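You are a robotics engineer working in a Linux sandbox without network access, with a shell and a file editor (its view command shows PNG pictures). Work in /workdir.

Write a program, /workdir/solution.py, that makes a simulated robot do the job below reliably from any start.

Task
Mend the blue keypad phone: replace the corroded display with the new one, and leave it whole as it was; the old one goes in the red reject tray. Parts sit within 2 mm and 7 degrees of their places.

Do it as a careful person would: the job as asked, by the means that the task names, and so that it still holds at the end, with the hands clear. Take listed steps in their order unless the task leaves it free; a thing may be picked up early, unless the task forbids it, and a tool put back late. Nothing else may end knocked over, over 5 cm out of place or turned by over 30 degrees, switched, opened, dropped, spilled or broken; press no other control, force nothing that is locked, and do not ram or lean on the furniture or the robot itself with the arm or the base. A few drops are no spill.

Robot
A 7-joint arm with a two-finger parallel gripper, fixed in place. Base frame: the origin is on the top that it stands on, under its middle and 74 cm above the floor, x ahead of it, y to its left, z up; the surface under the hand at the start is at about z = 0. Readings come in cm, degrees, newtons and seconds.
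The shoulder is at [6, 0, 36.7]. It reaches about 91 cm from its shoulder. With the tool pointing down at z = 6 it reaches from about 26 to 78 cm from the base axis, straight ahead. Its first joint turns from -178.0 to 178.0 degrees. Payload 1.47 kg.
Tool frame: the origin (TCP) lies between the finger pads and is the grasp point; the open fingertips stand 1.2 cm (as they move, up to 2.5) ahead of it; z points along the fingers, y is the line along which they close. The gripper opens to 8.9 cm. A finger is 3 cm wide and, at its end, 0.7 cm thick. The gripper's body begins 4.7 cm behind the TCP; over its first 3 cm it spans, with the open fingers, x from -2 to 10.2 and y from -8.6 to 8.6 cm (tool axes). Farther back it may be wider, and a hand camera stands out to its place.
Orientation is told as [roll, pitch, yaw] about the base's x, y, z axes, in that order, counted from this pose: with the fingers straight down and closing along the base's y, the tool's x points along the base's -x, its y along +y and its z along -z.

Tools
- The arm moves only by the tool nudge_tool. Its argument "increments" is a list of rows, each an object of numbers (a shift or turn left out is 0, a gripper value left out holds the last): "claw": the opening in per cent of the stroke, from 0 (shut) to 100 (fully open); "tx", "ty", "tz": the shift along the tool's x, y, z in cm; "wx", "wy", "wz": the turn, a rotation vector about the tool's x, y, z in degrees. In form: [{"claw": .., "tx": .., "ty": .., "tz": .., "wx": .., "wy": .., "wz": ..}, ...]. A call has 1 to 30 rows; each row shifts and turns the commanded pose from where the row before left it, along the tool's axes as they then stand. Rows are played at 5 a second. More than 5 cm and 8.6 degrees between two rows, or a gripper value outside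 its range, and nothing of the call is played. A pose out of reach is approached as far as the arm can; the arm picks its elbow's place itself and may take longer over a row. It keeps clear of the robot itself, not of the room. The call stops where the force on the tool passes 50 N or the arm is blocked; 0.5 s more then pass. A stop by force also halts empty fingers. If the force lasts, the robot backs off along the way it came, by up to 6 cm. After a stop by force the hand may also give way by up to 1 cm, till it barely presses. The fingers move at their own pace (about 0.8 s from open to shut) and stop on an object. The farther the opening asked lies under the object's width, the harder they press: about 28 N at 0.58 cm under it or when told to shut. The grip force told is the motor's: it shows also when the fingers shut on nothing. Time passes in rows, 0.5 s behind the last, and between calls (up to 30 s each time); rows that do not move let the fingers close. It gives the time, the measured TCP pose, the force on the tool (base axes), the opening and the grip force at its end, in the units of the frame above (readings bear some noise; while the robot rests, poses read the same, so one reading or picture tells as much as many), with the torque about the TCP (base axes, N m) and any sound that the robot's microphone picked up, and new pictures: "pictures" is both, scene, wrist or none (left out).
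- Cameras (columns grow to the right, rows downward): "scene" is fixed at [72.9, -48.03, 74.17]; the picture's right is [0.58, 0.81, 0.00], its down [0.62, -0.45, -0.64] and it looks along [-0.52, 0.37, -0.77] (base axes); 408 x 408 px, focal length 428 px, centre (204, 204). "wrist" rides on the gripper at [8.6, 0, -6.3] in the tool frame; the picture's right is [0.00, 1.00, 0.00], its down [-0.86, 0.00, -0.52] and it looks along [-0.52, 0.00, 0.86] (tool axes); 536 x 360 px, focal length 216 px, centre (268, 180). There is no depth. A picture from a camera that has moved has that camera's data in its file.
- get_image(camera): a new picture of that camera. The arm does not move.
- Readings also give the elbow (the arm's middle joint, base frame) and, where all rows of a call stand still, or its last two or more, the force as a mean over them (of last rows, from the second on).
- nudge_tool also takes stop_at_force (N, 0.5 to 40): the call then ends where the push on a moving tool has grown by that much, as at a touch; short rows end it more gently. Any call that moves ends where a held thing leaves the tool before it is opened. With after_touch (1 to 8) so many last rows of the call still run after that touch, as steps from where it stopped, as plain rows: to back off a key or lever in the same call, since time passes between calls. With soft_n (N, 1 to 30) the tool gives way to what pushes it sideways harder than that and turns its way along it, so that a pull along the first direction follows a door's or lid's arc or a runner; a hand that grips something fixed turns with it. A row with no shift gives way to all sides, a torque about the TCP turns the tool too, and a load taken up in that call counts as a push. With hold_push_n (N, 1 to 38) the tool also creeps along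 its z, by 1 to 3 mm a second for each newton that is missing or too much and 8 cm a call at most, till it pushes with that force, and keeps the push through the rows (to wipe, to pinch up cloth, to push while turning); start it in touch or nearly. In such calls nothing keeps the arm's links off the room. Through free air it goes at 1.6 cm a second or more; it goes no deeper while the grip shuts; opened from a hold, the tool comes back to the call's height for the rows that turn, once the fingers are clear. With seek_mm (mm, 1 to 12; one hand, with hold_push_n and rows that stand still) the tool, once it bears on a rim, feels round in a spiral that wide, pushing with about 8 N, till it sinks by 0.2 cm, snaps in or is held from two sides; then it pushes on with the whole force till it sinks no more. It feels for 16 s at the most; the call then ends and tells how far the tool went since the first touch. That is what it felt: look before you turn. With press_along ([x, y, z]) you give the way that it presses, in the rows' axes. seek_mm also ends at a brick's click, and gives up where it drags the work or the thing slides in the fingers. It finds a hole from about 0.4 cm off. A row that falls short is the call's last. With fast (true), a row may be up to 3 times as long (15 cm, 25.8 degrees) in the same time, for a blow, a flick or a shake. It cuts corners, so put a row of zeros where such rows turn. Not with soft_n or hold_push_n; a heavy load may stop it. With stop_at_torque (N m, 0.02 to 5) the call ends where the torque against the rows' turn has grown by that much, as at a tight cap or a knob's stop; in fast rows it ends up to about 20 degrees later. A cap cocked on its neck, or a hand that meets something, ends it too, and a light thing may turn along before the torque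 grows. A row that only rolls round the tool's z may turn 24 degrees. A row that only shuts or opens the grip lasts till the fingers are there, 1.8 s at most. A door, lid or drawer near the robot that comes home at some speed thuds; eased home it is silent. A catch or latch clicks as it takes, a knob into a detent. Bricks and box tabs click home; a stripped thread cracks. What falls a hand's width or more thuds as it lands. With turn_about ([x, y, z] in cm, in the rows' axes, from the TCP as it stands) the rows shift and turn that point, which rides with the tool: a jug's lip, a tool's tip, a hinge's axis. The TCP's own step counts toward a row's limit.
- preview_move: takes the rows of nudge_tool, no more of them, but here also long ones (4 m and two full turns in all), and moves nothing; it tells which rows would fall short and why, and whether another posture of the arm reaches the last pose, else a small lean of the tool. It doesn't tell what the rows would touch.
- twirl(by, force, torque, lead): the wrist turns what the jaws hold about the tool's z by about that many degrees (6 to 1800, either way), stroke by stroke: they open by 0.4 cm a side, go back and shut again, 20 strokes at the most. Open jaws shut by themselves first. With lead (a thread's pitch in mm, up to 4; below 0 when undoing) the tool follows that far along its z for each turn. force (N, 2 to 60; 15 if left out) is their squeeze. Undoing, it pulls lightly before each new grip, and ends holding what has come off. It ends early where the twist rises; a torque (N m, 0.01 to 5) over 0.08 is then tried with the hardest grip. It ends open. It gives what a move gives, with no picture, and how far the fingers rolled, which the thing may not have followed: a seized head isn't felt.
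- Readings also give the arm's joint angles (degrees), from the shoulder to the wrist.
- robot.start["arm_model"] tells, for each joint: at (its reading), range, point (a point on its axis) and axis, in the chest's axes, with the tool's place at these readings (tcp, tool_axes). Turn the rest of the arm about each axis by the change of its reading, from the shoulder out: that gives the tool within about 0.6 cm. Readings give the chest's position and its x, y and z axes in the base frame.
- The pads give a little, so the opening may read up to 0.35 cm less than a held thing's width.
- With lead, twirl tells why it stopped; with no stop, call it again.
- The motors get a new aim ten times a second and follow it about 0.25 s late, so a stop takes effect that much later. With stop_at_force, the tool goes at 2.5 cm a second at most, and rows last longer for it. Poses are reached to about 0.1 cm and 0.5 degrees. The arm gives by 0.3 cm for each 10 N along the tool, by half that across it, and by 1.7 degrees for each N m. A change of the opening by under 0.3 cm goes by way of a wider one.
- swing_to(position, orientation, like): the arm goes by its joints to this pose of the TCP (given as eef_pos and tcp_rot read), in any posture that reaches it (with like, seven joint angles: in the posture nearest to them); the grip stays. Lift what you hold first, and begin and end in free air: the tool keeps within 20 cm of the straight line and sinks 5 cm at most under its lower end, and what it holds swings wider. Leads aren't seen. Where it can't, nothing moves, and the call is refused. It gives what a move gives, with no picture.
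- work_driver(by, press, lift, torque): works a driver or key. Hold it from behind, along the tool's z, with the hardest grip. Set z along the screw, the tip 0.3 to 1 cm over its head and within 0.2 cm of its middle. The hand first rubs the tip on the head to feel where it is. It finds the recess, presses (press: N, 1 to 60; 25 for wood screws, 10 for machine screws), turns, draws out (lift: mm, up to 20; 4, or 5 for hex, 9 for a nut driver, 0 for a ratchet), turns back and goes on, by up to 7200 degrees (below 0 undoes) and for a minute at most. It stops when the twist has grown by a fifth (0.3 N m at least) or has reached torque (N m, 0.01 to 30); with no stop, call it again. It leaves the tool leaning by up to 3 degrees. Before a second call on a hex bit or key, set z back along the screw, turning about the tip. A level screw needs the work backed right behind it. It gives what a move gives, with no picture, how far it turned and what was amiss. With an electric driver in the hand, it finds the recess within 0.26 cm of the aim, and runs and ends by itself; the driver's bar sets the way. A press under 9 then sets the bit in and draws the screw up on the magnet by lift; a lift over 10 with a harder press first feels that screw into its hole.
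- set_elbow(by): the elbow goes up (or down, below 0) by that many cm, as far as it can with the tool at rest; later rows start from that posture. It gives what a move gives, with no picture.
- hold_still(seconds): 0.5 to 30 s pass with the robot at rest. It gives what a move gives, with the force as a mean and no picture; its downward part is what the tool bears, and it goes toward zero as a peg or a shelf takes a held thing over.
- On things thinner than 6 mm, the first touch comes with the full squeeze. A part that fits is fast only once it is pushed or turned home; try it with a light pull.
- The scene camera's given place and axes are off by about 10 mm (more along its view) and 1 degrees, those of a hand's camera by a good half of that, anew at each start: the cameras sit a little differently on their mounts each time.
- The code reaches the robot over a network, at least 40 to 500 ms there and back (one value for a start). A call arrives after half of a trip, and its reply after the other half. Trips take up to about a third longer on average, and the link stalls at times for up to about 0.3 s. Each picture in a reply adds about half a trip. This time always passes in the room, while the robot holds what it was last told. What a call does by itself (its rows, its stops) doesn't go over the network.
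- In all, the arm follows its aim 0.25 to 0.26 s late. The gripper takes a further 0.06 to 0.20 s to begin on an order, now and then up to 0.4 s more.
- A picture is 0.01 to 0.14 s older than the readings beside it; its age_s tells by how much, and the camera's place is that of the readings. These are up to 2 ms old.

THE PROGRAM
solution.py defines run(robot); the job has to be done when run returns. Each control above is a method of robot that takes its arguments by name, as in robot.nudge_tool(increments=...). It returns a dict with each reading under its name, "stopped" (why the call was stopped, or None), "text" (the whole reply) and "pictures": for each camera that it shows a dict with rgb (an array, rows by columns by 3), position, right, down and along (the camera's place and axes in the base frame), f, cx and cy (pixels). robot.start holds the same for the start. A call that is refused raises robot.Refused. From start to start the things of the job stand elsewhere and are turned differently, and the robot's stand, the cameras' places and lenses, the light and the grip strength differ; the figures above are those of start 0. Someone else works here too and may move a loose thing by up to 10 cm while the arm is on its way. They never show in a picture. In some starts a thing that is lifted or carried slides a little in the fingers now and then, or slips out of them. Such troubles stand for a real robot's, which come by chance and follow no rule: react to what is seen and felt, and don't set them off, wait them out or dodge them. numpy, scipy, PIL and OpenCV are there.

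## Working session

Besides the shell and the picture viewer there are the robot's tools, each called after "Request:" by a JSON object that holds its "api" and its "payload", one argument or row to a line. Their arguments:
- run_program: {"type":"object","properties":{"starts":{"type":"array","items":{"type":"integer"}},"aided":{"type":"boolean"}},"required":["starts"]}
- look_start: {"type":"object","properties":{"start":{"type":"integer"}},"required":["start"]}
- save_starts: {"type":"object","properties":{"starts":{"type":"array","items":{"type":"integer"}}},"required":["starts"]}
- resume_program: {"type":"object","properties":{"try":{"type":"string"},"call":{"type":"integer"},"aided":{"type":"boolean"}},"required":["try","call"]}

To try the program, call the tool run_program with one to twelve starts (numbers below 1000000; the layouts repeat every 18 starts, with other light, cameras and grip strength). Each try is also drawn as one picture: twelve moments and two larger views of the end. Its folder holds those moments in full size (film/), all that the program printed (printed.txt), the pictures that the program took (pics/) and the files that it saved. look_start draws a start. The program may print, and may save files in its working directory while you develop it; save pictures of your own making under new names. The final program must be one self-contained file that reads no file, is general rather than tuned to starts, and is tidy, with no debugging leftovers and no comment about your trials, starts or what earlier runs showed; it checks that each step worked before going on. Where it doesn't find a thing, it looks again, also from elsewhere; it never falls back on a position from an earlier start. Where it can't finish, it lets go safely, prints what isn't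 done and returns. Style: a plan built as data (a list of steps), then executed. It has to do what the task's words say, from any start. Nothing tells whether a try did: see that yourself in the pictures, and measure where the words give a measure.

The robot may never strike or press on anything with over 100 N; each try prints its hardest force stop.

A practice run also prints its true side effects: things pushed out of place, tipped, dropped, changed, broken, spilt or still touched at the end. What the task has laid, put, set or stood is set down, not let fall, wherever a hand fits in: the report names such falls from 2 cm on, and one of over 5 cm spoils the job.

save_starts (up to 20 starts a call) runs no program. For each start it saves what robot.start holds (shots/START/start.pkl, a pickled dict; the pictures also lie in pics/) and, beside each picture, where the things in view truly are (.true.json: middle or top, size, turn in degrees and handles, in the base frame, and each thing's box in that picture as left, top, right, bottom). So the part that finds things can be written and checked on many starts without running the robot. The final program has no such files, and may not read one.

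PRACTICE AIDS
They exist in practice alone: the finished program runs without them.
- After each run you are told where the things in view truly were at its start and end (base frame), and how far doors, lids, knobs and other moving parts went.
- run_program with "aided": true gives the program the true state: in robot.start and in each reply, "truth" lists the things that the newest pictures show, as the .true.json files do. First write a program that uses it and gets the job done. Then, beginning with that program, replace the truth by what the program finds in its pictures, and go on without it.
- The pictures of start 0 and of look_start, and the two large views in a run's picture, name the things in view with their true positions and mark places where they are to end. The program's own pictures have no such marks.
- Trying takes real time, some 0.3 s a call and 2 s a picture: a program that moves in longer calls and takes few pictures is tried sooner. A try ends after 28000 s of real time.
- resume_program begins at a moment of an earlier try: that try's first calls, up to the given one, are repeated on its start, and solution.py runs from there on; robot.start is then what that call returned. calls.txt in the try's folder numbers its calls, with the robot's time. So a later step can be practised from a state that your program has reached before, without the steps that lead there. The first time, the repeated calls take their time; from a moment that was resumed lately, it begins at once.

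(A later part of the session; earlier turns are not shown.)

```bash
cd /workdir && cat dev/wrap.py dev/build.sh dev/show.sh dev/seat.sh dev/ed.py
```

```text
# ======== DEV HARNESS
import pickle, time, traceback, functools
np.set_printoptions(precision=2, suppress=True, linewidth=200)
_LOG = open('log.txt', 'w'); _T0 = time.process_time(); _S = dict(t=0, n=0, W={}, m=None, depth=0)
_print = print
def log(*a): _print('[%5.0f c%3d cpu%4.0f]' % (_S['t'], _S['n'], time.process_time() - _T0), *a, file=_LOG, flush=True)
def print(*a): log('PRINT', *a); _print(*a)
NAMES = {id(COVER): 'blue battery cover', id(HOUSING): 'grey inner housing', id(BOARD): 'red circuit board', id(OLD_DISPLAY): 'corroded display',
         id(NEW_DISPLAY): 'new display', id(TRAY): 'red reject tray', id(LEAFLET): 'leaflet', id(PHONE): 'phone fascia'}
def PF(F):
    m = _S['m']; P = m.bench.phone.frame if m and m.bench.phone.frame is not None else np.eye(4)
    G = inverse(P) @ F; return '(%.2f %.2f %.2f yaw %.1f tilt %.1f)' % (*G[:3, 3], heading(G), tilt(G))
def TR(shape):
    t = _S['W'].get(NAMES.get(id(shape)))
    return '' if not t else 'TRUE ' + PF(pose(*t['centre'][:2], t['foot_top_z'][0], yaw=t['yaw']))[:-9] + 'tilt %s)' % t['tilt']
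class Spy:
    def __init__(s, r): s.r = r; s.start = r.start; s.Refused = r.Refused
    def __getattr__(s, name):
        def call(**k):
            if name == 'nudge_tool' and 'inject' in globals(): 
                o = inject(s, k)
                if o: return o
            j0, e0 = (_S['m'].arm.joints, _S['m'].arm.elbow_height) if _S['m'] else (0, 0)
            try: o = getattr(s.r, name)(**k)
            except s.r.Refused as e: log('      REFUSED', name, e); raise
            _S['n'] += name != 'preview_move'; _S['t'] = o.get('t', _S['t'])
            for t in o.get('truth') or []: _S['W'][t['name']] = t
            extra = [x for x in o['text'].split('\n') if x.startswith(('heard', 'the '))]
            if name == 'preview_move':
                if 'would fall short' in o: log('      preview', len(k['increments']), o['would fall short'][:110])
            elif name == 'nudge_tool':
                if extra or (o['stopped'] and 'changed by' not in o['stopped']): log('      EVENT', o['stopped'], extra)
            elif name == 'set_elbow': log('      ELBOW', j0.round(), e0, '->', np.array(o['joint angles']).round(), o['elbow'], extra or '', offset(_S['m'].arm.pose, pose(*o['eef_pos']))[:3])
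            elif name == 'swing_to': log('      swing', np.array(k['like']).round(), np.array(o['joint angles']).round(), extra or '')
            elif name == 'get_image':
                m = _S['m']; log('      picture', k['camera'], extra or '')
                pickle.dump(dict(pic=o['pictures'][k['camera']], truth=o.get('truth'), pose=m.arm.pose, width=m.arm.width, error=m.arm.wrist.error, table=m.arm.wrist.table,
                                 things={t.name: t.frame for t in m.bench.things}, load=m.load and (m.load.part.name, m.load.held)), open('%03d.pkl' % _S['n'], 'wb'))
            return o
        return call
def _wrap(owner, name, after=None, before=None):
    f = getattr(owner, name) if owner else globals()[name]
    @functools.wraps(f)
    def g(*a, **k):
        if before: before(*a, **k)
        _S['depth'] += name in ('search', 'calibrate')
        try: r = f(*a, **k)
        finally: _S['depth'] -= name in ('search', 'calibrate')
        if after: after(r, *a, **k)
        return r
    setattr(owner, name, g) if owner else globals().__setitem__(name, g)
_wrap(None, 'track', lambda r, sh, st, v, sp: _S['depth'] or log('    track', NAMES.get(id(sh)), len(v), 'q %.2f' % r[1], PF(r[0]), 'from', PF(st), TR(sh)))
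_wrap(None, 'search', lambda r, sh, *a: log('    search', NAMES.get(id(sh)), ' '.join('%.2f %s' % (q, PF(F)) for F, q in r), TR(sh)))
_wrap(None, 'calibrate', lambda r, v, p: log('    calibrate', len(v), offset(np.eye(4), v[0].camera.error), 'phone', r[:3, 3], heading(r), 'q', [round(quality(PHONE, r, [x]), 2) for x in v],
      'dir', [round(quality(COVER, r @ pose(z=3.3, yaw=y), v[1:]), 3) for y in (0, 180)], v[0].camera.table))
_wrap(Mender, 'choose', lambda r, m, part, t: log('  choose', part.name, type(t).__name__, r and (tuple(r[0].grip), r[0].opening, 'psi %.0f' % polar(part.frame @ r[0].frame)[5], type(r[2]).__name__)))
_wrap(Mender, 'carry', lambda r, m, t: log('  carried to', PF(r), 'at', PF(m.arm.pose @ m.load.held)))
_wrap(Mender, 'look_at', lambda r, m, p, h, a=None: log('  look_at', PF(pose(*p)), h, r and (PF(m.arm.pose), 'psi %.0f' % polar(m.arm.pose)[5])))
_wrap(Mender, 'close_up', lambda r, m, p, e: log('  close_up', offset(e, r), 'vs seen', p.seat.seen is not None and offset(p.seat.seen, r), 'in tool', offset(m.arm.pose @ DOWN, r), 'w', m.arm.width))
_wrap(Mender, 'press_home', lambda r, m, p, w: log('  pressed', r))
_wrap(Mender, 'note', lambda r, m, t, f, v: log('    noted', t.name, PF(t.frame), TR(t.shape)))
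_wrap(Mender, 'drive', lambda r, m, w: log('      joints', m.arm.joints.round()))
_wrap(InPhone, 'miss', lambda r, t, f: log('    miss', np.array(r), offset(t.part.seat.seen, f)))
_wrap(Arm, 'line_up', lambda r, a, g, h: log('    lined', offset(g, a.pose @ h)))
_wrap(Arm, 'sink', lambda r, a, d, f=2.5: d > .31 and log('    sink', r, 'F', f, 'z %.2f' % a.pose[2, 3]))
_wrap(Arm, 'feel', lambda r, a, g, d, b, f=2.5: log('    feel', r, 'F', f, 'miss', (inverse(_S['m'].bench.phone.frame)[:3, :3] @ (a.pose[:3, 3] - g[:3, 3])), _S['m'].load and PF(a.pose @ _S['m'].load.held)))
_wrap(Mender, '__init__', None, lambda m, r: _S.__setitem__('m0', m))
_init = Mender.__init__
def _i(m, r): _init(m, r); _S['m'] = m
Mender.__init__ = _i
_run = run
def run(robot):
    try: _run(Spy(robot))
    except Exception: log(traceback.format_exc()); _print(traceback.format_exc()[-1500:])
    log('END')
_wrap(Arm, 'reach_in', lambda r, a, g: log('    reach_in', r, offset(g, a.pose)))
_wrap(Arm, 'set_opening', lambda r, a, w, p=0: abs(a.width - w) > .2 and log('    opening', w, a.width))
#!/bin/bash
cd /workdir; cat src/p[1-5].py > final.py
if [ "$1" = final ]; then cp final.py solution.py; else cat final.py dev/wrap.py "$@" > solution.py; fi
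python -c "import ast;ast.parse(open('solution.py').read())" && wc -l final.py
#!/bin/bash
# brief log of one run
grep -v "picture\|  track\|  search\|joints\|look_at\|Done:\|preview" /workdir/runs/$1/log.txt | sed 's/np.float64//g; s/ cpu *[0-9]*\]/]/; s/  */ /g; s/stopped in row [0-9]*: the force on the tool changed.*as the tool got//; s/; the commanded pose is now the measured one//' | cut -c1-${2:-200}
#!/bin/bash
# true poses of the parts when last seen in the phone
for r in "$@"; do echo "== $r"; for p in "new display" "circuit board" "inner housing" "battery cover"; do grep "noted $p" /workdir/runs/$r/log.txt | tail -1 | sed 's/.*noted/  /'; done; grep -c "heard: pop" /workdir/runs/$r/log.txt;  grep -c "heard: snap" /workdir/runs/$r/log.txt; grep -o "heard: [a-z ,]*" /workdir/runs/$r/log.txt | sort | uniq -c | tr '\n' ' '; echo; done

def sub(path, old, new, count=1):
    path='/workdir/src/'+path+'.py'; s=open(path).read()
    assert s.count(old)==count, (path, old, s.count(old))
    open(path,'w').write(s.replace(old,new))
def between(path, a, b, new):
    path='/workdir/src/'+path+'.py'; s=open(path).read(); assert s.count(a)==1,(a,s.count(a)); i=s.index(a); j=s.index(b,i) if b else len(s)
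    open(path,'w').write(s[:i]+new+s[j:])
```

```bash
cd /workdir && cp -r src dev/src_v6 && dev/show.sh 046_start124 210 | head -230
```

```text
[ 10 c 2] swing [ 20. 0. 0. 160. 0. 20. -0.] [ 19. -29. 0. 145. 0. 63. -0.] 
[ 31 c 15] calibrate 5 [ 0.02 0.02 0.2 0.33 -0.26 1.06] phone [34.9 10.03 0. ] 179.14098786807065 q [(1.02), (0.95), (0.86), (0.82), (0.86)] dir [(0.803), (0.906)] [ 0.01 -0.19 5.02]
[ 59 c 31] noted new display (21.51 -1.97 1.27 yaw -31.9 tilt 0.0) TRUE (21.64 -1.91 1.30 yaw -31.1 tilt 0)
[ 76 c 41] noted reject tray (-18.27 4.08 0.00 yaw 15.0 tilt 0.0) TRUE (-18.46 3.89 0.00 yaw 15.9 tilt 0)
[ 80 c 42] choose battery cover OnTable ((5.6, 0.1, 0, 0.0, False, 0, 0, False, 0.0), 6.6, 'psi -20', 'OnTable')
[ 84 c 45] noted battery cover (0.11 -0.00 3.30 yaw -0.2 tilt 0.0) TRUE (0.10 -0.03 3.30 yaw 0.9 tilt 0)
[ 88 c 47] feel False F 2.5 miss [0.04 0.02 0.05] None
[ 93 c 51] reach_in False [-0.01 0.07 -0.05 0.2 -0.3 0.16]
[ 93 c 52] close_up [ 0.09 0.03 0. -0. 0.01 0.25] vs seen False in tool [ 0.11 0.09 -2.34 -0.2 -0.29 0.41] w 6.6
[ 96 c 53] opening 5.0 5.64
[ 99 c 54] EVENT None ['heard: pop']
[ 105 c 57] carried to (16.50 -12.00 0.00 yaw -0.0 tilt 0.0) at (16.55 -12.02 3.01 yaw -0.1 tilt 0.1)
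[ 108 c 58] feel True F 2.5 miss [0. 0.03 0.01] (16.51 -11.97 0.01 yaw -0.1 tilt 0.1)
[ 112 c 61] noted battery cover (16.49 -12.06 0.00 yaw -0.3 tilt 0.0) TRUE (16.39 -12.09 0.00 yaw 0.9 tilt 0)
[ 112 c 61] choose inner housing OnTable ((5.4, 0.4, 0, 0.0, False, 0, 0, False, 0.0), 6.4, 'psi -20', 'OnTable')
[ 117 c 64] noted inner housing (0.02 -0.02 1.90 yaw -0.3 tilt 0.0) TRUE (0.10 -0.03 1.90 yaw 0.9 tilt 0)
[ 122 c 66] feel False F 2.5 miss [-0.04 0.02 0.06] None
[ 127 c 70] reach_in False [-0.08 -0.05 0.09 0. 0.2 -0.12]
[ 127 c 71] close_up [ 0.01 0.02 0.01 -0. 0.02 0.22] vs seen False in tool [ 0.08 -0.02 -2.53 -0. 0.22 0.1 ] w 6.4
[ 130 c 72] opening 4.800000000000001 5.44
[ 132 c 73] EVENT None ['heard: pop']
[ 137 c 76] carried to (0.00 -12.00 0.00 yaw -0.0 tilt 0.0) at (0.01 -12.00 3.07 yaw 0.4 tilt 0.1)
[ 141 c 77] feel True F 2.5 miss [ 0. -0.02 0.04] (0.00 -12.03 0.04 yaw -0.1 tilt 0.0)
[ 144 c 80] noted inner housing (-0.03 -12.03 0.00 yaw -0.4 tilt 0.0) TRUE (0.08 -12.03 0.00 yaw 0.9 tilt 0)
[ 147 c 81] choose circuit board OnBattery ((4.5, -0.35, 0, 0.0, False, 0, 0, False, 0.0), 5.5, 'psi -20', 'OnBattery')
[ 150 c 84] noted circuit board (0.14 -0.01 2.76 yaw -0.2 tilt 1.1) TRUE (0.20 -0.03 2.50 yaw 0.9 tilt 0)
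[ 154 c 86] feel False F 2.5 miss [0.06 0.04 0.1 ] None
[ 155 c 87] reach_in False [ 0.04 -0.04 0.02 -0.05 -0.08 -0.04]
[ 155 c 88] close_up [ 0.03 0.01 -0.01 -0.01 -0.01 -0.14] vs seen False in tool [-0.01 -0.03 -2.01 0.04 -0.09 -0.18] w 5.51
[ 158 c 89] opening 3.9 4.11
[ 161 c 91] PRINT Trying again: the fingers did not close on the circuit board.
[ 218 c123] noted circuit board (0.07 -0.04 2.50 yaw -0.7 tilt 0.0) TRUE (0.20 -0.03 2.50 yaw -0.1 tilt 0)
[ 223 c124] choose circuit board OnBattery ((4.5, -0.35, 0, 0.0, False, 0, 0, False, 0.0), 5.5, 'psi -21', 'OnBattery')
[ 227 c127] noted circuit board (0.02 0.02 2.50 yaw -1.1 tilt 0.0) TRUE (0.20 -0.03 2.50 yaw -0.1 tilt 0)
[ 232 c129] feel False F 2.5 miss [ 0.01 -0.04 0.09] None
[ 233 c130] reach_in False [0.01 0.05 0.02 0.1 0.2 0.03]
[ 235 c131] opening 3.9 4.56
[ 241 c134] carried to (1.77 -12.04 2.00 yaw -0.4 tilt 0.0) at (1.73 -11.96 3.51 yaw -0.5 tilt 0.2)
[ 244 c135] feel True F 2.5 miss [ 0.03 -0.05 0.01] (1.80 -12.09 2.01 yaw -0.5 tilt 0.3)
[ 247 c138] noted circuit board (1.79 -12.08 2.00 yaw -0.6 tilt 0.0) TRUE (1.99 -12.10 2.00 yaw 0.9 tilt 0)
[ 251 c139] choose corroded display InTray ((3.8, 0.15, 0, 0, False, 0, 0, False, 0.0), 4.8, 'psi -22', 'InTray')
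[ 254 c142] noted corroded display (-3.01 -0.04 2.00 yaw -0.4 tilt 0.0) TRUE (-2.90 -0.08 2.00 yaw 0.9 tilt 0)
[ 259 c144] feel False F 2.5 miss [ 0.12 -0.01 0.17] None
[ 260 c145] reach_in False [ 0.12 0.01 -0.01 -0.2 0.1 0.13]
[ 260 c146] close_up [ 0.03 -0.03 0. -0. 0.02 -0.03] vs seen False in tool [-0.09 -0. -2.59 0.2 0.12 0.1 ] w 4.74
[ 263 c147] opening 3.1999999999999997 3.8
[ 271 c151] carried to (-18.27 4.08 0.78 yaw 15.0 tilt 10.0) at (-18.26 4.11 3.50 yaw 15.3 tilt 9.9)
[ 271 c152] noted reject tray (-18.73 3.96 0.00 yaw 14.8 tilt 0.0) TRUE (-18.46 3.89 0.00 yaw 15.9 tilt 0)
[ 275 c153] feel True F 2.5 miss [-0. 0.1 0.08] (-18.27 4.19 0.86 yaw 14.8 tilt 9.9)
[ 278 c156] noted corroded display (-18.33 4.18 0.74 yaw 14.0 tilt 9.5) TRUE (-18.16 4.20 0.40 yaw 14.9 tilt 0)
[ 278 c156] choose new display InPhone ((3.8, 0.15, 0, 0, False, 0, 0, False, 0.0), 4.8, 'psi -41', 'InPhone')
[ 286 c160] noted new display (21.47 -1.82 1.27 yaw -31.6 tilt 0.0) TRUE (21.64 -1.91 1.30 yaw -31.1 tilt 0)
[ 291 c162] feel False F 2.5 miss [-0.06 -0.01 0.07] None
[ 295 c166] reach_in False [-0.04 0.04 0.04 0.1 -0. -0.22]
[ 297 c167] opening 3.1999999999999997 3.77
[ 305 c171] carried to (-3.00 0.00 2.00 yaw -0.0 tilt 0.0) at (-3.11 -0.01 3.30 yaw -0.0 tilt 0.0)
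[ 308 c173] EVENT stopped in row 4: the held thing left the tool []
[ 311 c175] PRINT Trying again: the new display cannot be made out between the fingers.
[ 323 c183] noted new display (-1.27 -0.07 2.50 yaw -0.8 tilt 8.2) TRUE (-1.20 -0.05 1.90 yaw -0.1 tilt 10)
[ 328 c184] choose new display InPhone ((3.8, 0.15, 0, 0, False, 0, 0, False, 0.0), 4.8, 'psi -21', 'InPhone')
[ 334 c188] noted new display (-1.20 -0.06 2.61 yaw -1.0 tilt 8.8) TRUE (-1.20 -0.05 1.90 yaw -0.1 tilt 10)
[ 338 c190] feel False F 2.5 miss [-0.02 -0.04 0.04] None
[ 343 c194] reach_in False [-0.03 0.05 -0.04 -0.14 -0.05 0.22]
[ 345 c195] opening 3.1999999999999997 2.98
[ 348 c197] PRINT Trying again: the fingers did not close on the new display.
[ 358 c204] noted new display (-1.18 -0.12 2.56 yaw 0.2 tilt 10.1) TRUE (-1.20 -0.05 1.90 yaw 0.9 tilt 10)
[ 364 c205] choose new display InPhone ((3.8, 0.15, 0, 0, False, 0, 0, False, 0.0), 4.8, 'psi -19', 'InPhone')
[ 368 c208] noted new display (-1.12 -0.07 2.64 yaw 0.3 tilt 9.6) TRUE (-1.20 -0.05 1.90 yaw 0.9 tilt 10)
[ 372 c210] feel False F 2.5 miss [ 0. -0.02 0.03] None
[ 372 c210] reach_in False [ 0.01 0.02 -0.03 0.03 0.11 0.15]
[ 381 c213] PRINT Trying again: the fingers did not close on the new display.
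[ 384 c214] ELBOW [-27. 28. 57. 161. 70. -23. -46.] 61.09 -> [ -0. 16. 17. 170. 4. -14. 12.] [18.77, 1.5, 63.64] [ 0.04 0.09 -0.04]
[ 388 c216] swing [ 19. 0. 0. 160. 0. 20. -0.] [ 19. -32. 1. 148. 0. 64. -0.] 
[ 399 c223] noted new display (-1.19 -0.13 2.55 yaw -0.7 tilt 9.0) TRUE (-1.19 -0.15 1.90 yaw -0.1 tilt 10)
[ 405 c224] choose new display InPhone ((3.8, 0.15, 0, 0, False, 0, 0, False, 0.0), 4.8, 'psi -20', 'InPhone')
[ 408 c227] noted new display (-1.15 -0.08 2.65 yaw -0.6 tilt 9.2) TRUE (-1.19 -0.15 1.90 yaw -0.1 tilt 10)
[ 413 c229] feel False F 2.5 miss [-0.04 -0.12 0.1 ] None
[ 414 c230] reach_in False [-0.03 0.11 -0.01 0.04 0.41 0.07]
[ 418 c233] PRINT Trying again: the fingers did not close on the new display.
[ 420 c234] ELBOW [ 19. 18. 12. 151. 118. -3. -87.] 62.97 -> [ 19. 18. 12. 151. 118. -3. -87.] [18.79, 5.48, 62.97] [ 0. 0.01 -0.01]
[ 424 c236] swing [ 19. 0. 0. 160. 0. 20. -0.] [ 19. -31. 0. 146. 0. 65. -0.] 
[ 435 c243] noted new display (-1.23 -0.12 2.54 yaw -1.5 tilt 9.1) TRUE (-1.20 -0.05 1.90 yaw -1.1 tilt 10)
[ 441 c244] choose new display InPhone ((3.8, 0.15, 0, 0, False, 0, 0, False, 0.0), 4.8, 'psi -21', 'InPhone')
[ 444 c247] noted new display (-1.19 -0.07 2.64 yaw -1.5 tilt 9.1) TRUE (-1.20 -0.05 1.90 yaw -1.1 tilt 10)
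[ 449 c249] feel False F 2.5 miss [ 0.01 -0.06 0.19] None
[ 450 c250] reach_in False [-0.04 0.06 -0.01 0.05 -0.31 0.18]
[ 454 c253] PRINT Trying again: the fingers did not close on the new display.
[ 456 c254] ELBOW [-24. 26. 54. 160. 73. -19. -46.] 61.46 -> [-14. 20. 42. 165. 49. -13. -22.] [19.94, -0.14, 63.07] [0.02 0.02 0. ]
[ 460 c256] swing [ 19. 0. 0. 160. 0. 20. 0.] [ 18. -32. 1. 147. 1. 64. -1.] 
[ 471 c263] noted new display (-1.23 -0.02 2.55 yaw -1.7 tilt 9.0) TRUE (-1.20 -0.05 1.90 yaw -1.1 tilt 10)
[ 476 c264] choose new display InPhone ((3.8, 0.15, 0, 0, False, 0, 0, False, 0.0), 4.8, 'psi -22', 'InPhone')
[ 480 c267] noted new display (-1.21 0.00 2.63 yaw -1.7 tilt 9.3) TRUE (-1.20 -0.05 1.90 yaw -1.1 tilt 10)
[ 484 c269] feel False F 2.5 miss [-0.03 -0.02 0.03] None
[ 488 c272] reach_in False [ 0.03 -0.05 -0.01 0.07 -0.06 0.16]
[ 490 c273] opening 3.1999999999999997 2.98
[ 493 c275] PRINT Trying again: the fingers did not close on the new display.
[ 494 c276] ELBOW [ 19. 18. 13. 152. 116. -3. -83.] 62.88 -> [ 19. 18. 13. 152. 116. -3. -83.] [18.77, 5.73, 62.89] [ 0.02 -0.01 -0.01]
[ 500 c278] swing [ 19. 0. 0. 160. 0. 20. -0.] [ 19. -31. 0. 147. 0. 65. -1.] 
[ 509 c284] noted new display (-1.20 0.01 2.59 yaw -1.7 tilt 8.5) TRUE (-1.20 0.05 1.90 yaw -1.1 tilt 10)
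[ 515 c285] choose new display InPhone ((4.4, 0.15, 0, 0, True, 0, 0, False, 1.0), 5.4, 'psi 68', 'OnTable')
[ 521 c289] noted new display (-1.34 0.17 2.60 yaw -2.2 tilt 6.8) TRUE (-1.20 0.05 1.90 yaw -1.1 tilt 10)
[ 526 c291] feel False F 2.5 miss [-0.05 -0.03 0.18] None
[ 527 c292] reach_in False [-0.07 -0.06 0. -0.18 0.02 -0.14]
[ 532 c295] PRINT Trying again: the fingers did not close on the new display.
[ 540 c300] ELBOW [ 62. -8. -51. 172. -26. 14. 6.] 66.25 -> [ 62. -8. -51. 172. -26. 14. 6.] [9.16, -2.85, 66.25] [-0. 0. 0.]
[ 544 c302] swing [ 19. 0. 0. 160. 0. 20. -0.] [ 19. -32. 0. 147. -0. 65. -0.] 
[ 547 c305] noted new display (-1.23 -0.01 2.52 yaw -3.2 tilt 8.0) TRUE (-1.20 0.05 1.90 yaw -2.1 tilt 10)
[ 554 c306] choose new display InPhone ((3.8, 0.15, 0, 0, False, 0, 0, False, 0.0), 4.8, 'psi 156', 'OnTable')
[ 564 c312] noted new display (-1.21 -0.03 2.54 yaw -4.0 tilt 8.0) TRUE (-1.20 0.05 1.90 yaw -2.1 tilt 10)
[ 569 c314] feel False F 2.5 miss [-0.08 0.06 0.04] None
[ 571 c316] reach_in False [-0. -0.02 0.02 -0.13 -0.11 0.19]
[ 573 c317] opening 3.1999999999999997 3.84
[ 581 c321] carried to (13.50 4.50 0.00 yaw -70.0 tilt 0.0) at (13.61 4.41 3.06 yaw -70.2 tilt 0.1)
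[ 585 c322] feel True F 2.5 miss [-0. 0. 0.09] (13.49 4.51 0.09 yaw -70.1 tilt 0.2)
[ 588 c325] noted new display (13.42 4.38 0.00 yaw -71.1 tilt 0.0) TRUE (13.54 4.47 0.00 yaw -70.1 tilt 0)
[ 588 c325] choose new display InPhone ((3.8, 0.15, 0, 0, False, 0, 0, False, 0.0), 4.8, 'psi -91', 'InPhone')
[ 601 c332] noted new display (13.48 4.43 0.00 yaw -71.3 tilt 0.0) TRUE (13.54 4.47 0.00 yaw -70.1 tilt 0)
[ 606 c334] feel False F 2.5 miss [0.04 0.01 0.08] None
[ 610 c338] reach_in False [ 0. -0.02 0.03 -0. -0.2 -0.27]
[ 612 c339] opening 3.1999999999999997 3.83
[ 621 c343] carried to (-3.00 0.00 2.00 yaw -0.0 tilt 0.0) at (-3.08 0.03 3.29 yaw -0.0 tilt 0.1)
[ 621 c344] close_up [ 0.06 0.04 -0. -0. -0.01 -0.52] vs seen [-0.06 0.13 1.29 0.1 -0.14 -0.12] in tool [ 0.05 0.04 -2.55 -0. -0.01 -0.52] w 3.83
[ 631 c350] lined [ 0. -0.01 -0.04 0.1 -0.04 -0.22]
[ 632 c351] sink True F 2.5 z 4.84
[ 632 c351] miss [0.07 0.29 0.29] [-0.06 -0.03 0.29 -0. -0.04 -0.22]
[ 634 c353] close_up [-0.03 0.04 0. -0. 0.02 -0.4 ] vs seen [-0.06 -0.01 1.06 0.09 -0.02 -0.62] in tool [ 0.02 0.08 -2.55 -0.01 0.01 -0.92] w 3.83
[ 640 c357] lined [-0.01 0.01 -0.05 -0.21 0.18 0.28]
[ 642 c358] sink True F 2.5 z 4.70
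[ 642 c358] miss [0.03 0.16 0.15] [-0. 0.02 0.15 -0.31 0.17 0.28]
[ 644 c360] close_up [-0.02 -0.01 0. -0. 0.03 -0.24] vs seen [-0.02 -0. 0.86 -0.21 0.2 0.04] in tool [ 0. 0.07 -2.55 -0.01 0.03 -1.16] w 3.83
[ 655 c367] lined [-0.03 -0.02 0.05 0.09 0.01 -0.06]
[ 657 c368] sink True F 2.5 z 4.74
[ 657 c368] miss [0.01 0.19 0.19] [-0. -0.01 0.19 0.09 0.01 -0.06]
[ 659 c370] close_up [ 0.04 0.03 0. -0. 0.03 0.05] vs seen [-0.01 -0.01 0.9 0.19 0.04 -0.01] in tool [ 0.04 0.1 -2.55 -0.01 0.06 -1.11] w 3.83
[ 664 c373] lined [ 0.01 0.02 0.01 0.09 0.04 -0.01]
[ 665 c374] sink True F 2.5 z 4.76
[ 665 c374] miss [0.01 0.22 0.21] [-0. 0.01 0.21 0.19 0.04 -0.01]
[ 667 c376] close_up [-0.05 -0.01 0. -0. 0.03 -0.08] vs seen [ 0.03 -0.04 0.93 0.19 0.07 -0.09] in tool [-0.01 0.09 -2.54 -0.01 0.09 -1.19] w 3.83
[ 675 c381] lined [-0.01 0.02 0.02 -0.31 0.26 -0.09]
[ 677 c382] sink True F 2.5 z 4.72
[ 677 c382] miss [0.05 0.19 0.17] [-0. 0.04 0.17 -0.31 0.26 0.01]
[ 679 c384] close_up [ 0.07 0. 0. -0. 0.03 0.06] vs seen [ 0.01 -0.01 0.86 -0.31 0.28 -0.03] in tool [ 0.06 0.09 -2.54 -0.01 0.11 -1.13] w 3.83
[ 684 c387] lined [-0.02 -0.01 -0.05 -0.1 -0.41 -0.03]
[ 686 c388] sink True F 2.5 z 4.77
[ 686 c388] miss [0.06 0.25 0.23] [ 0.01 0.05 0.23 -0.1 -0.41 -0.03]
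[ 687 c390] close_up [-0.03 0. 0. 0. 0.03 0.05] vs seen [-0.06 0. 0.97 -0.1 -0.39 0.02] in tool [ 0.04 0.09 -2.54 -0.01 0.14 -1.08] w 3.83
[ 691 c392] lined [-0.02 0.02 -0.02 0.09 0.12 0.12]
[ 692 c393] sink True F 2.5 z 4.69
[ 692 c393] miss [0.08 0.16 0.15] [0.05 0.05 0.15 0.19 0.02 0.02]
[ 694 c395] close_up [-0.02 -0.02 0. -0. 0.03 -0.14] vs seen [ 0.04 -0.05 0.87 0.19 0.15 -0.12] in tool [ 0.02 0.07 -2.54 -0.01 0.17 -1.22] w 3.83
[ 701 c399] lined [-0.01 -0. -0.01 0.09 0.14 -0.02]
[ 702 c400] sink True F 2.5 z 4.72
[ 702 c400] miss [0.02 0.19 0.18] [-0.01 -0.01 0.18 0.19 0.05 -0.02]
[ 704 c402] close_up [ 0. 0.03 0. -0. 0.02 0.05] vs seen [-0.11 0. 0.87 0.19 0.17 -0.07] in tool [ 0.02 0.11 -2.54 -0.01 0.19 -1.17] w 3.83
[ 714 c408] lined [-0.02 -0.01 -0.07 -0.31 0.06 0.03]
[ 716 c409] sink True F 2.5 z 4.67
[ 716 c409] miss [0.09 0.14 0.13] [ 0.05 0.06 0.13 -0.31 0.06 0.13]
[ 722 c412] carried to (13.50 1.50 0.00 yaw -0.0 tilt 0.0) at (13.45 1.50 3.05 yaw 0.1 tilt 0.1)
[ 726 c413] feel True F 2.5 miss [ 0.09 -0.01 0.11] (13.59 1.49 0.11 yaw 0.1 tilt 0.0)
[ 729 c416] noted new display (13.48 1.28 0.00 yaw 0.4 tilt 0.0) TRUE (13.59 1.27 0.00 yaw 0.9 tilt 0)
[ 729 c416] PRINT Trying again: the new display does not go into its seat.
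[ 729 c416] choose new display InPhone ((3.8, 0.15, 0, 0, False, 0, 0, False, 0.0), 4.8, 'psi -15', 'InPhone')
[ 734 c419] noted new display (13.49 1.32 0.00 yaw 0.4 tilt 0.0) TRUE (13.59 1.27 0.00 yaw 0.9 tilt 0)
[ 738 c421] feel False F 2.5 miss [ 0. -0.05 0.07] None
[ 743 c425] reach_in False [-0.01 0.05 0.05 -0. 0.1 0.05]
[ 744 c426] opening 3.1999999999999997 3.79
[ 751 c429] carried to (-3.00 0.00 2.00 yaw -0.0 tilt 0.0) at (-3.13 0.04 3.20 yaw 0.4 tilt 0.2)
[ 751 c430] close_up [ 0.11 -0. 0. -0.01 0.01 -0.77] vs seen [-0.05 0.1 1.2 -0. -0.21 0.03] in tool [ 0.12 -0. -2.53 -0.01 0.01 -0.77] w 3.79
[ 760 c436] lined [-0. 0.01 -0.03 -0.1 -0.11 -0.47]
[ 762 c437] sink True F 2.5 z 4.76
[ 762 c437] miss [0.12 0.23 0.23] [ 0.07 0.07 0.23 -0. -0.11 -0.47]
[ 764 c439] close_up [-0.06 -0.04 0. -0. 0.03 -0.27] vs seen [-0.1 0.02 0.92 -0.01 -0.09 -0.64] in tool [ 0.06 -0.04 -2.53 -0.01 0.04 -1.04] w 3.79
[ 769 c442] lined [-0.03 -0.02 -0.05 -0.11 -0.09 0.16]
[ 771 c443] sink True F 2.5 z 4.75
[ 771 c443] miss [0.05 0.23 0.22] [ 0.03 0.04 0.22 -0.11 -0.09 0.16]
[ 772 c445] close_up [-0.01 -0.03 0. -0. 0.03 -0.19] vs seen [ 0.01 0.01 0.85 -0.01 -0.06 0.08] in tool [ 0.05 -0.07 -2.53 -0.01 0.06 -1.22] w 3.79
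[ 782 c451] lined [ 0.01 -0.02 0. -0.11 -0.06 -0.02]
[ 784 c452] sink True F 2.5 z 4.73
[ 784 c452] miss [0.01 0.21 0.2 ] [-0. 0.01 0.2 -0.11 -0.06 -0.02]
[ 786 c454] close_up [ 0.01 0.01 0. -0. 0.03 0.09] vs seen [-0.01 -0.01 0.91 -0.01 -0.03 0.17] in tool [ 0.06 -0.06 -2.52 -0.01 0.09 -1.14] w 3.79
[ 790 c457] lined [-0.02 -0.02 0. 0.09 0.27 -0.23]
[ 792 c458] sink True F 2.5 z 4.76
[ 792 c458] miss [0.08 0.25 0.23] [ 0.06 0.03 0.23 0.09 0.27 -0.23]
[ 794 c460] close_up [ 0.04 -0.02 0. 0. 0.02 0.32] vs seen [ 0.06 -0. 0.92 0.09 0.39 0.08] in tool [ 0.1 -0.08 -2.52 -0.01 0.11 -0.82] w 3.79
[ 797 c462] lined [-0.03 -0. 0.03 -0.2 -0.11 0.08]
[ 799 c463] sink True F 2.5 z 4.76
[ 799 c463] miss [0.05 0.25 0.24] [ 0. 0.04 0.24 -0.2 -0.11 0.08]
[ 801 c465] close_up [-0. -0.01 0. 0. 0.03 0.21] vs seen [-0.03 0.03 0.98 -0.2 -0.09 0.3 ] in tool [ 0.1 -0.09 -2.52 -0. 0.14 -0.6 ] w 3.79
[ 804 c467] lined [ 0.01 -0.02 0.06 -0.2 -0.09 -0.2 ]
[ 806 c468] sink True F 2.5 z 4.73
[ 806 c468] miss [0.05 0.21 0.21] [ 0.04 0. 0.21 -0.1 -0.08 -0.2 ]
[ 807 c470] close_up [0.02 0.03 0. 0. 0.03 0.12] vs seen [ 0.03 -0.05 0.91 -0.2 -0.06 -0.09] in tool [ 0.11 -0.06 -2.52 -0. 0.17 -0.49] w 3.79
[ 811 c472] lined [-0.02 0. -0.03 -0.2 -0.06 -0.09]
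[ 812 c473] sink True F 2.5 z 4.78
[ 812 c473] miss [0.06 0.27 0.26] [-0.05 -0.01 0.26 -0.1 -0.06 -0.09]
[ 814 c475] close_up [-0.03 0.01 0. 0. 0.03 0.02] vs seen [-0.02 -0.04 0.91 0.1 0.37 -0.07] in tool [ 0.08 -0.05 -2.52 -0. 0.19 -0.47] w 3.79
[ 821 c479] EVENT stopped in row 4: the held thing left the tool []
[ 823 c481] PRINT Trying again: the part slipped out of the fingers.
[ 824 c482] ELBOW [ 53. 14. -19. 163. 49. 6. -14.] 63.97 -> [ 53. 14. -19. 162. 49. 6. -14.] [14.28, 8.63, 63.97] [ 0.02 -0.02 0. ]
[ 829 c484] swing [ 21. 0. 0. 160. 0. 20. -0.] [ 21. -32. 0. 148. 0. 64. -0.] 
[ 838 c490] noted new display (-2.90 -0.10 2.00 yaw -0.0 tilt 0.0) TRUE (-2.90 -0.08 2.00 yaw 0.9 tilt 0)
[ 844 c491] choose new display InPhone ((3.8, 0.15, 0, 0, False, 0, 0, False, 0.0), 4.8, 'psi -22', 'InPhone')
[ 846 c494] noted new display (-2.94 -0.07 2.00 yaw -0.2 tilt 0.0) TRUE (-2.90 -0.08 2.00 yaw 0.9 tilt 0)
[ 851 c496] feel False F 2.5 miss [0.01 0.05 0.11] None
[ 856 c500] reach_in False [-0.02 -0.04 0.04 0.1 -0. -0.05]
[ 857 c501] opening 3.1999999999999997 3.81
[ 862 c504] carried to (-3.00 0.00 2.00 yaw -0.0 tilt 0.0) at (-3.00 0.06 3.33 yaw -0.0 tilt 0.1)
[ 862 c505] close_up [ 0.02 0. 0. -0. 0.01 -0.18] vs seen [-0. 0.13 1.33 0. -0.11 0.22] in tool [ 0.04 0. -2.54 -0. 0.01 -0.18] w 3.81
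[ 870 c510] lined [ 0.01 0.02 -0. -0. -0.01 0.22]
[ 872 c511] sink True F 2.5 z 4.60
[ 872 c511] miss [0.06 0.06 0.06] [ 0.06 -0.01 0.06 -0. -0.01 0.22]
[ 874 c513] close_up [ 0. 0. 0. -0. 0.03 -0.02] vs seen [ 0. 0. 0. -0. 0.03 -0.02] in tool [ 0.02 -0.01 -2.59 -0. 0.05 -0.42] w 4.84
[ 874 c513] miss [0. 0. 0.] [ 0. 0. 0. -0. 0.03 -0.02]
[ 876 c515] noted new display (-2.95 -0.05 2.00 yaw -0.7 tilt 0.0) TRUE (-2.90 -0.08 2.00 yaw -0.1 tilt 0)
[ 879 c516] choose circuit board InPhone ((4.5, -0.35, 0, 0.0, False, 0, 0, False, 0.0), 5.5, 'psi 2', 'InPhone')
[ 882 c519] noted circuit board (1.81 -12.05 2.00 yaw -0.6 tilt 0.0) TRUE (1.99 -12.10 2.00 yaw 0.9 tilt 0)
[ 887 c521] feel False F 2.5 miss [-0.07 0.06 0.14] None
[ 892 c525] reach_in False [-0.08 -0.03 -0.06 -0.1 -0.1 -0.19]
[ 894 c526] opening 3.9 4.5
[ 900 c529] carried to (0.00 0.00 2.50 yaw -0.0 tilt 0.0) at (-0.06 0.03 3.53 yaw 0.1 tilt 0.1)
[ 900 c530] close_up [ 0.04 0.04 0.01 -0. 0.03 -0.78] vs seen [-0.17 0.08 0.79 -0.54 0.82 -0.4 ] in tool [ 0.11 0.04 -2.07 -0. 0.03 -0.78] w 4.5
[ 908 c535] lined [-0.02 -0.01 -0.06 0.17 -0.07 0.11]
[ 910 c536] sink True F 2.5 z 4.81
[ 910 c536] miss [ 0.09 0. -0.01] [ 0.06 0.05 -0.01 0.17 -0.07 0.11]
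[ 911 c538] close_up [0. 0.02 0.01 0.01 0.02 0.34] vs seen [0. 0.02 0.01 0.01 0.02 0.34] in tool [ 0.07 0. -2.06 -0.16 0.12 -0.54] w 5.44
[ 911 c538] miss [0.05 0.01 0.01] [0. 0.02 0.01 0.01 0.02 0.34]
[ 915 c540] noted circuit board (0.28 0.04 2.91 yaw -0.4 tilt 2.5) TRUE (0.30 -0.03 2.50 yaw 0.9 tilt 3)
[ 917 c541] choose inner housing InPhone ((5.4, 0.4, 0, 0.0, False, 0, 0, False, 0.0), 6.4, 'psi 3', 'InPhone')
[ 920 c544] noted inner housing (-0.03 -11.99 0.00 yaw -0.3 tilt 0.0) TRUE (0.08 -12.03 0.00 yaw 0.9 tilt 0)
[ 925 c546] feel False F 2.5 miss [-0.02 -0.06 0.06] None
```

```bash
cd /workdir && cat dev/t23.py dev/t29.py dev/t30.py dev/t31.py; python dev/t23.py 046 | head -80
```

```text
import re,glob,sys,numpy as np
for r in sorted(sum((glob.glob('/workdir/runs/%s_start*/log.txt'%a) for a in sys.argv[1:]),[])):
    part=None; out={}; prev=''; lined=None
    for l in open(r):
        m=re.search(r'choose (.*?) (InPhone|OnTable|InTray|OnBattery)',l)
        if m: part=m.group(1)
        m=re.search(r'lined \[(.*?)\]',l)
        if m: lined=np.array(m.group(1).split(),float)
        m=re.search(r'miss \[(.*?)\] \[(.*?)\]',l)
        if m and 'sink' in prev:
            a=np.array(m.group(1).split(),float); b=np.array(m.group(2).split(),float)
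            out.setdefault(part,[]).append('(%.2f %.2f|%.2f)'%(b[0],b[1],a[2]))
        prev=l
    print(r.split('/')[3])
    for p in ('new display','circuit board'): print('    ',p[:3],' '.join(out.get(p,[])))
    print('     n', len(out.get('inner housing',[])),len(out.get('battery cover',[])))
from vt import *
import re,os
from multiprocessing import Pool
SH={'corroded display':OLD_DISPLAY,'new display':NEW_DISPLAY,'circuit board':BOARD,'inner housing':HOUSING,'battery cover':COVER}
def vec(s): return np.array(s.split(),float)
def one(r):
    part=None; prev=''; seen={}; out=[]; cur=None
    for l in open(r+'/log.txt'):
        m=re.search(r'choose (.*?) (InPhone|OnTable|InTray|OnBattery)',l)
        if m: part=m.group(1)
        m=re.search(r'c *(\d+) cpu.*close_up \[.*?\] vs seen (False|\[.*?\]) in tool \[(.*?)\] w (.*)',l)
        if m and part in ('corroded display','new display','circuit board'):
            v=rv(r+'/%03d.pkl'%int(m.group(1))); old=v.tool@DOWN@twist(vec(m.group(3)))
            q0=quality(SH[part],old,[v])
            v.open[:]=1; v.maps.clear()
            new,q=track(SH[part],old,[v],BETWEEN); d=offset(old,new)
            key='display' if 'display' in part else 'board'
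            if m.group(2)=='False': seen[key]=d; out.append((r,key,'seen',d,q0,q,offset(v.tool@DOWN,new)))
            else: cur=(key,d,q0,q,offset(v.tool@DOWN,new))
        m=re.search(r'miss \[(.*?)\] \[(.*?)\]',l)
        if m and 'sink' in prev and part in ('new display','circuit board'):
            b=vec(m.group(2)); key,d,q0,q,t=cur
            out.append((r,key,'try',b,b+d-seen[key],q0,q,t))
        prev=l
    return out
if __name__=='__main__':
    runs=sorted(sum((glob.glob('/workdir/runs/%s_start*'%a) for a in ('039','040','041','046')),[]))
    res=sum(Pool(os.cpu_count()).map(one,runs),[])
    pickle.dump(res,open('t29.pkl','wb'))
import pickle,numpy as np,cv2
np.set_printoptions(precision=2,suppress=True,linewidth=200)
res=pickle.load(open('t29.pkl','rb'))
im=np.full((1000,1500,3),255,np.uint8)
for row,key in enumerate(('display','board')):
    T=[r for r in res if r[1]==key and r[2]=='try']; S=[r for r in res if r[1]==key and r[2]=='seen']
    print(key,len(T),'seen change sd',np.std([s[3] for s in S],axis=0),'q',np.percentile([s[4:6] for s in S],[0,50],axis=0).T.ravel(),'held q',np.percentile([t[5:7] for t in T],[0,50],axis=0).T.ravel())
    print('  held y,yaw sd',np.std([t[7][1] for t in T]),'change sd',np.std([t[4]-t[3] for t in T],axis=0))
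    for col,(k,a,b,sa,sb) in enumerate(((3,0,1,1200,1200),(4,0,1,1200,1200),(4,5,1,150,1200))):
        cx,cy=250+500*col,250+500*row
        cv2.line(im,(cx-240,cy),(cx+240,cy),(0,0,0));cv2.line(im,(cx,cy-240),(cx,cy+240),(0,0,0)); cv2.rectangle(im,(cx-120,cy-120),(cx+120,cy+120),(200,200,200))
        for t in T:
            ok=t[3][2]<0.1; cv2.circle(im,(int(cx+sa*t[k][a]+np.random.randn()*2),int(cy-sb*t[k][b]+np.random.randn()*2)),4,(0,160,0) if ok else (0,0,255),-1)
cv2.imwrite('/workdir/a.png',im)
import pickle,numpy as np
np.set_printoptions(precision=2,suppress=True,linewidth=200)
res=pickle.load(open('t29.pkl','rb')); last=None
for r in res:
    if r[1]!='display': continue
    if r[0]!=last: last=r[0]; print(r[0].split('/')[-1],end=' ')
    if r[2]=='seen': print('seen in tool',r[6][[0,1,5]],'q %.2f %.2f'%r[4:6])
    elif 'start124' in r[0] or 'start45' in r[0] or r[3][2]>.1: print('     ',r[3][[0,1,5]],'->',r[4][[0,1,5]],'z %.2f'%r[3][2],'held',r[7][[0,1,5]],'q %.2f %.2f'%r[5:7])
046_start109
     new (-0.00 0.09|-0.05)
     cir (0.09 -0.08|0.25) (-0.03 -0.05|0.16) (0.01 -0.01|-0.04)
     n 1 1
046_start114
     new (0.05 -0.04|-0.04)
     cir (-0.01 0.04|0.16) (-0.01 -0.04|0.01)
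     n 1 1
046_start124
     new (-0.06 -0.03|0.29) (-0.00 0.02|0.15) (-0.00 -0.01|0.19) (-0.00 0.01|0.21) (-0.00 0.04|0.17) (0.01 0.05|0.23) (0.05 0.05|0.15) (-0.01 -0.01|0.18) (0.05 0.06|0.13) (0.07 0.07|0.23) (0.03 0.04|0.22) (-0.00 0.01|0.20) (0.06 0.03|0.23) (0.00 0.04|0.24) (0.04 0.00|0.21) (-0.05 -0.01|0.26) (0.06 -0.01|0.06)
     cir (0.06 0.05|-0.01)
     n 1 1
046_start126
     new (-0.01 0.03|0.07)
     cir (-0.01 -0.01|0.19) (0.04 -0.12|0.28) (-0.02 0.04|0.18) (-0.03 0.01|-0.01)
     n 1 1
046_start40
     new (-0.08 -0.10|0.13) (0.08 -0.05|0.06)
     cir (0.03 0.05|0.23) (0.03 -0.04|-0.01)
     n 1 1
046_start45
     new (0.03 -0.04|0.33) (-0.03 -0.08|0.21) (-0.09 0.03|0.19) (-0.02 0.01|0.20) (-0.03 -0.01|0.15) (-0.06 -0.09|0.17) (-0.03 -0.05|0.18) (-0.10 0.07|0.20) (0.02 0.10|0.23) (0.01 0.06|0.09)
     cir (-0.00 0.01|0.18) (0.05 -0.02|-0.03)
     n 1 1
046_start46
     new (-0.05 0.06|0.12) (0.08 -0.05|0.05)
     cir (0.02 -0.01|0.01)
     n 1 1
046_start63
     new (-0.00 -0.00|0.05)
     cir (-0.03 0.04|0.00)
     n 1 1
```

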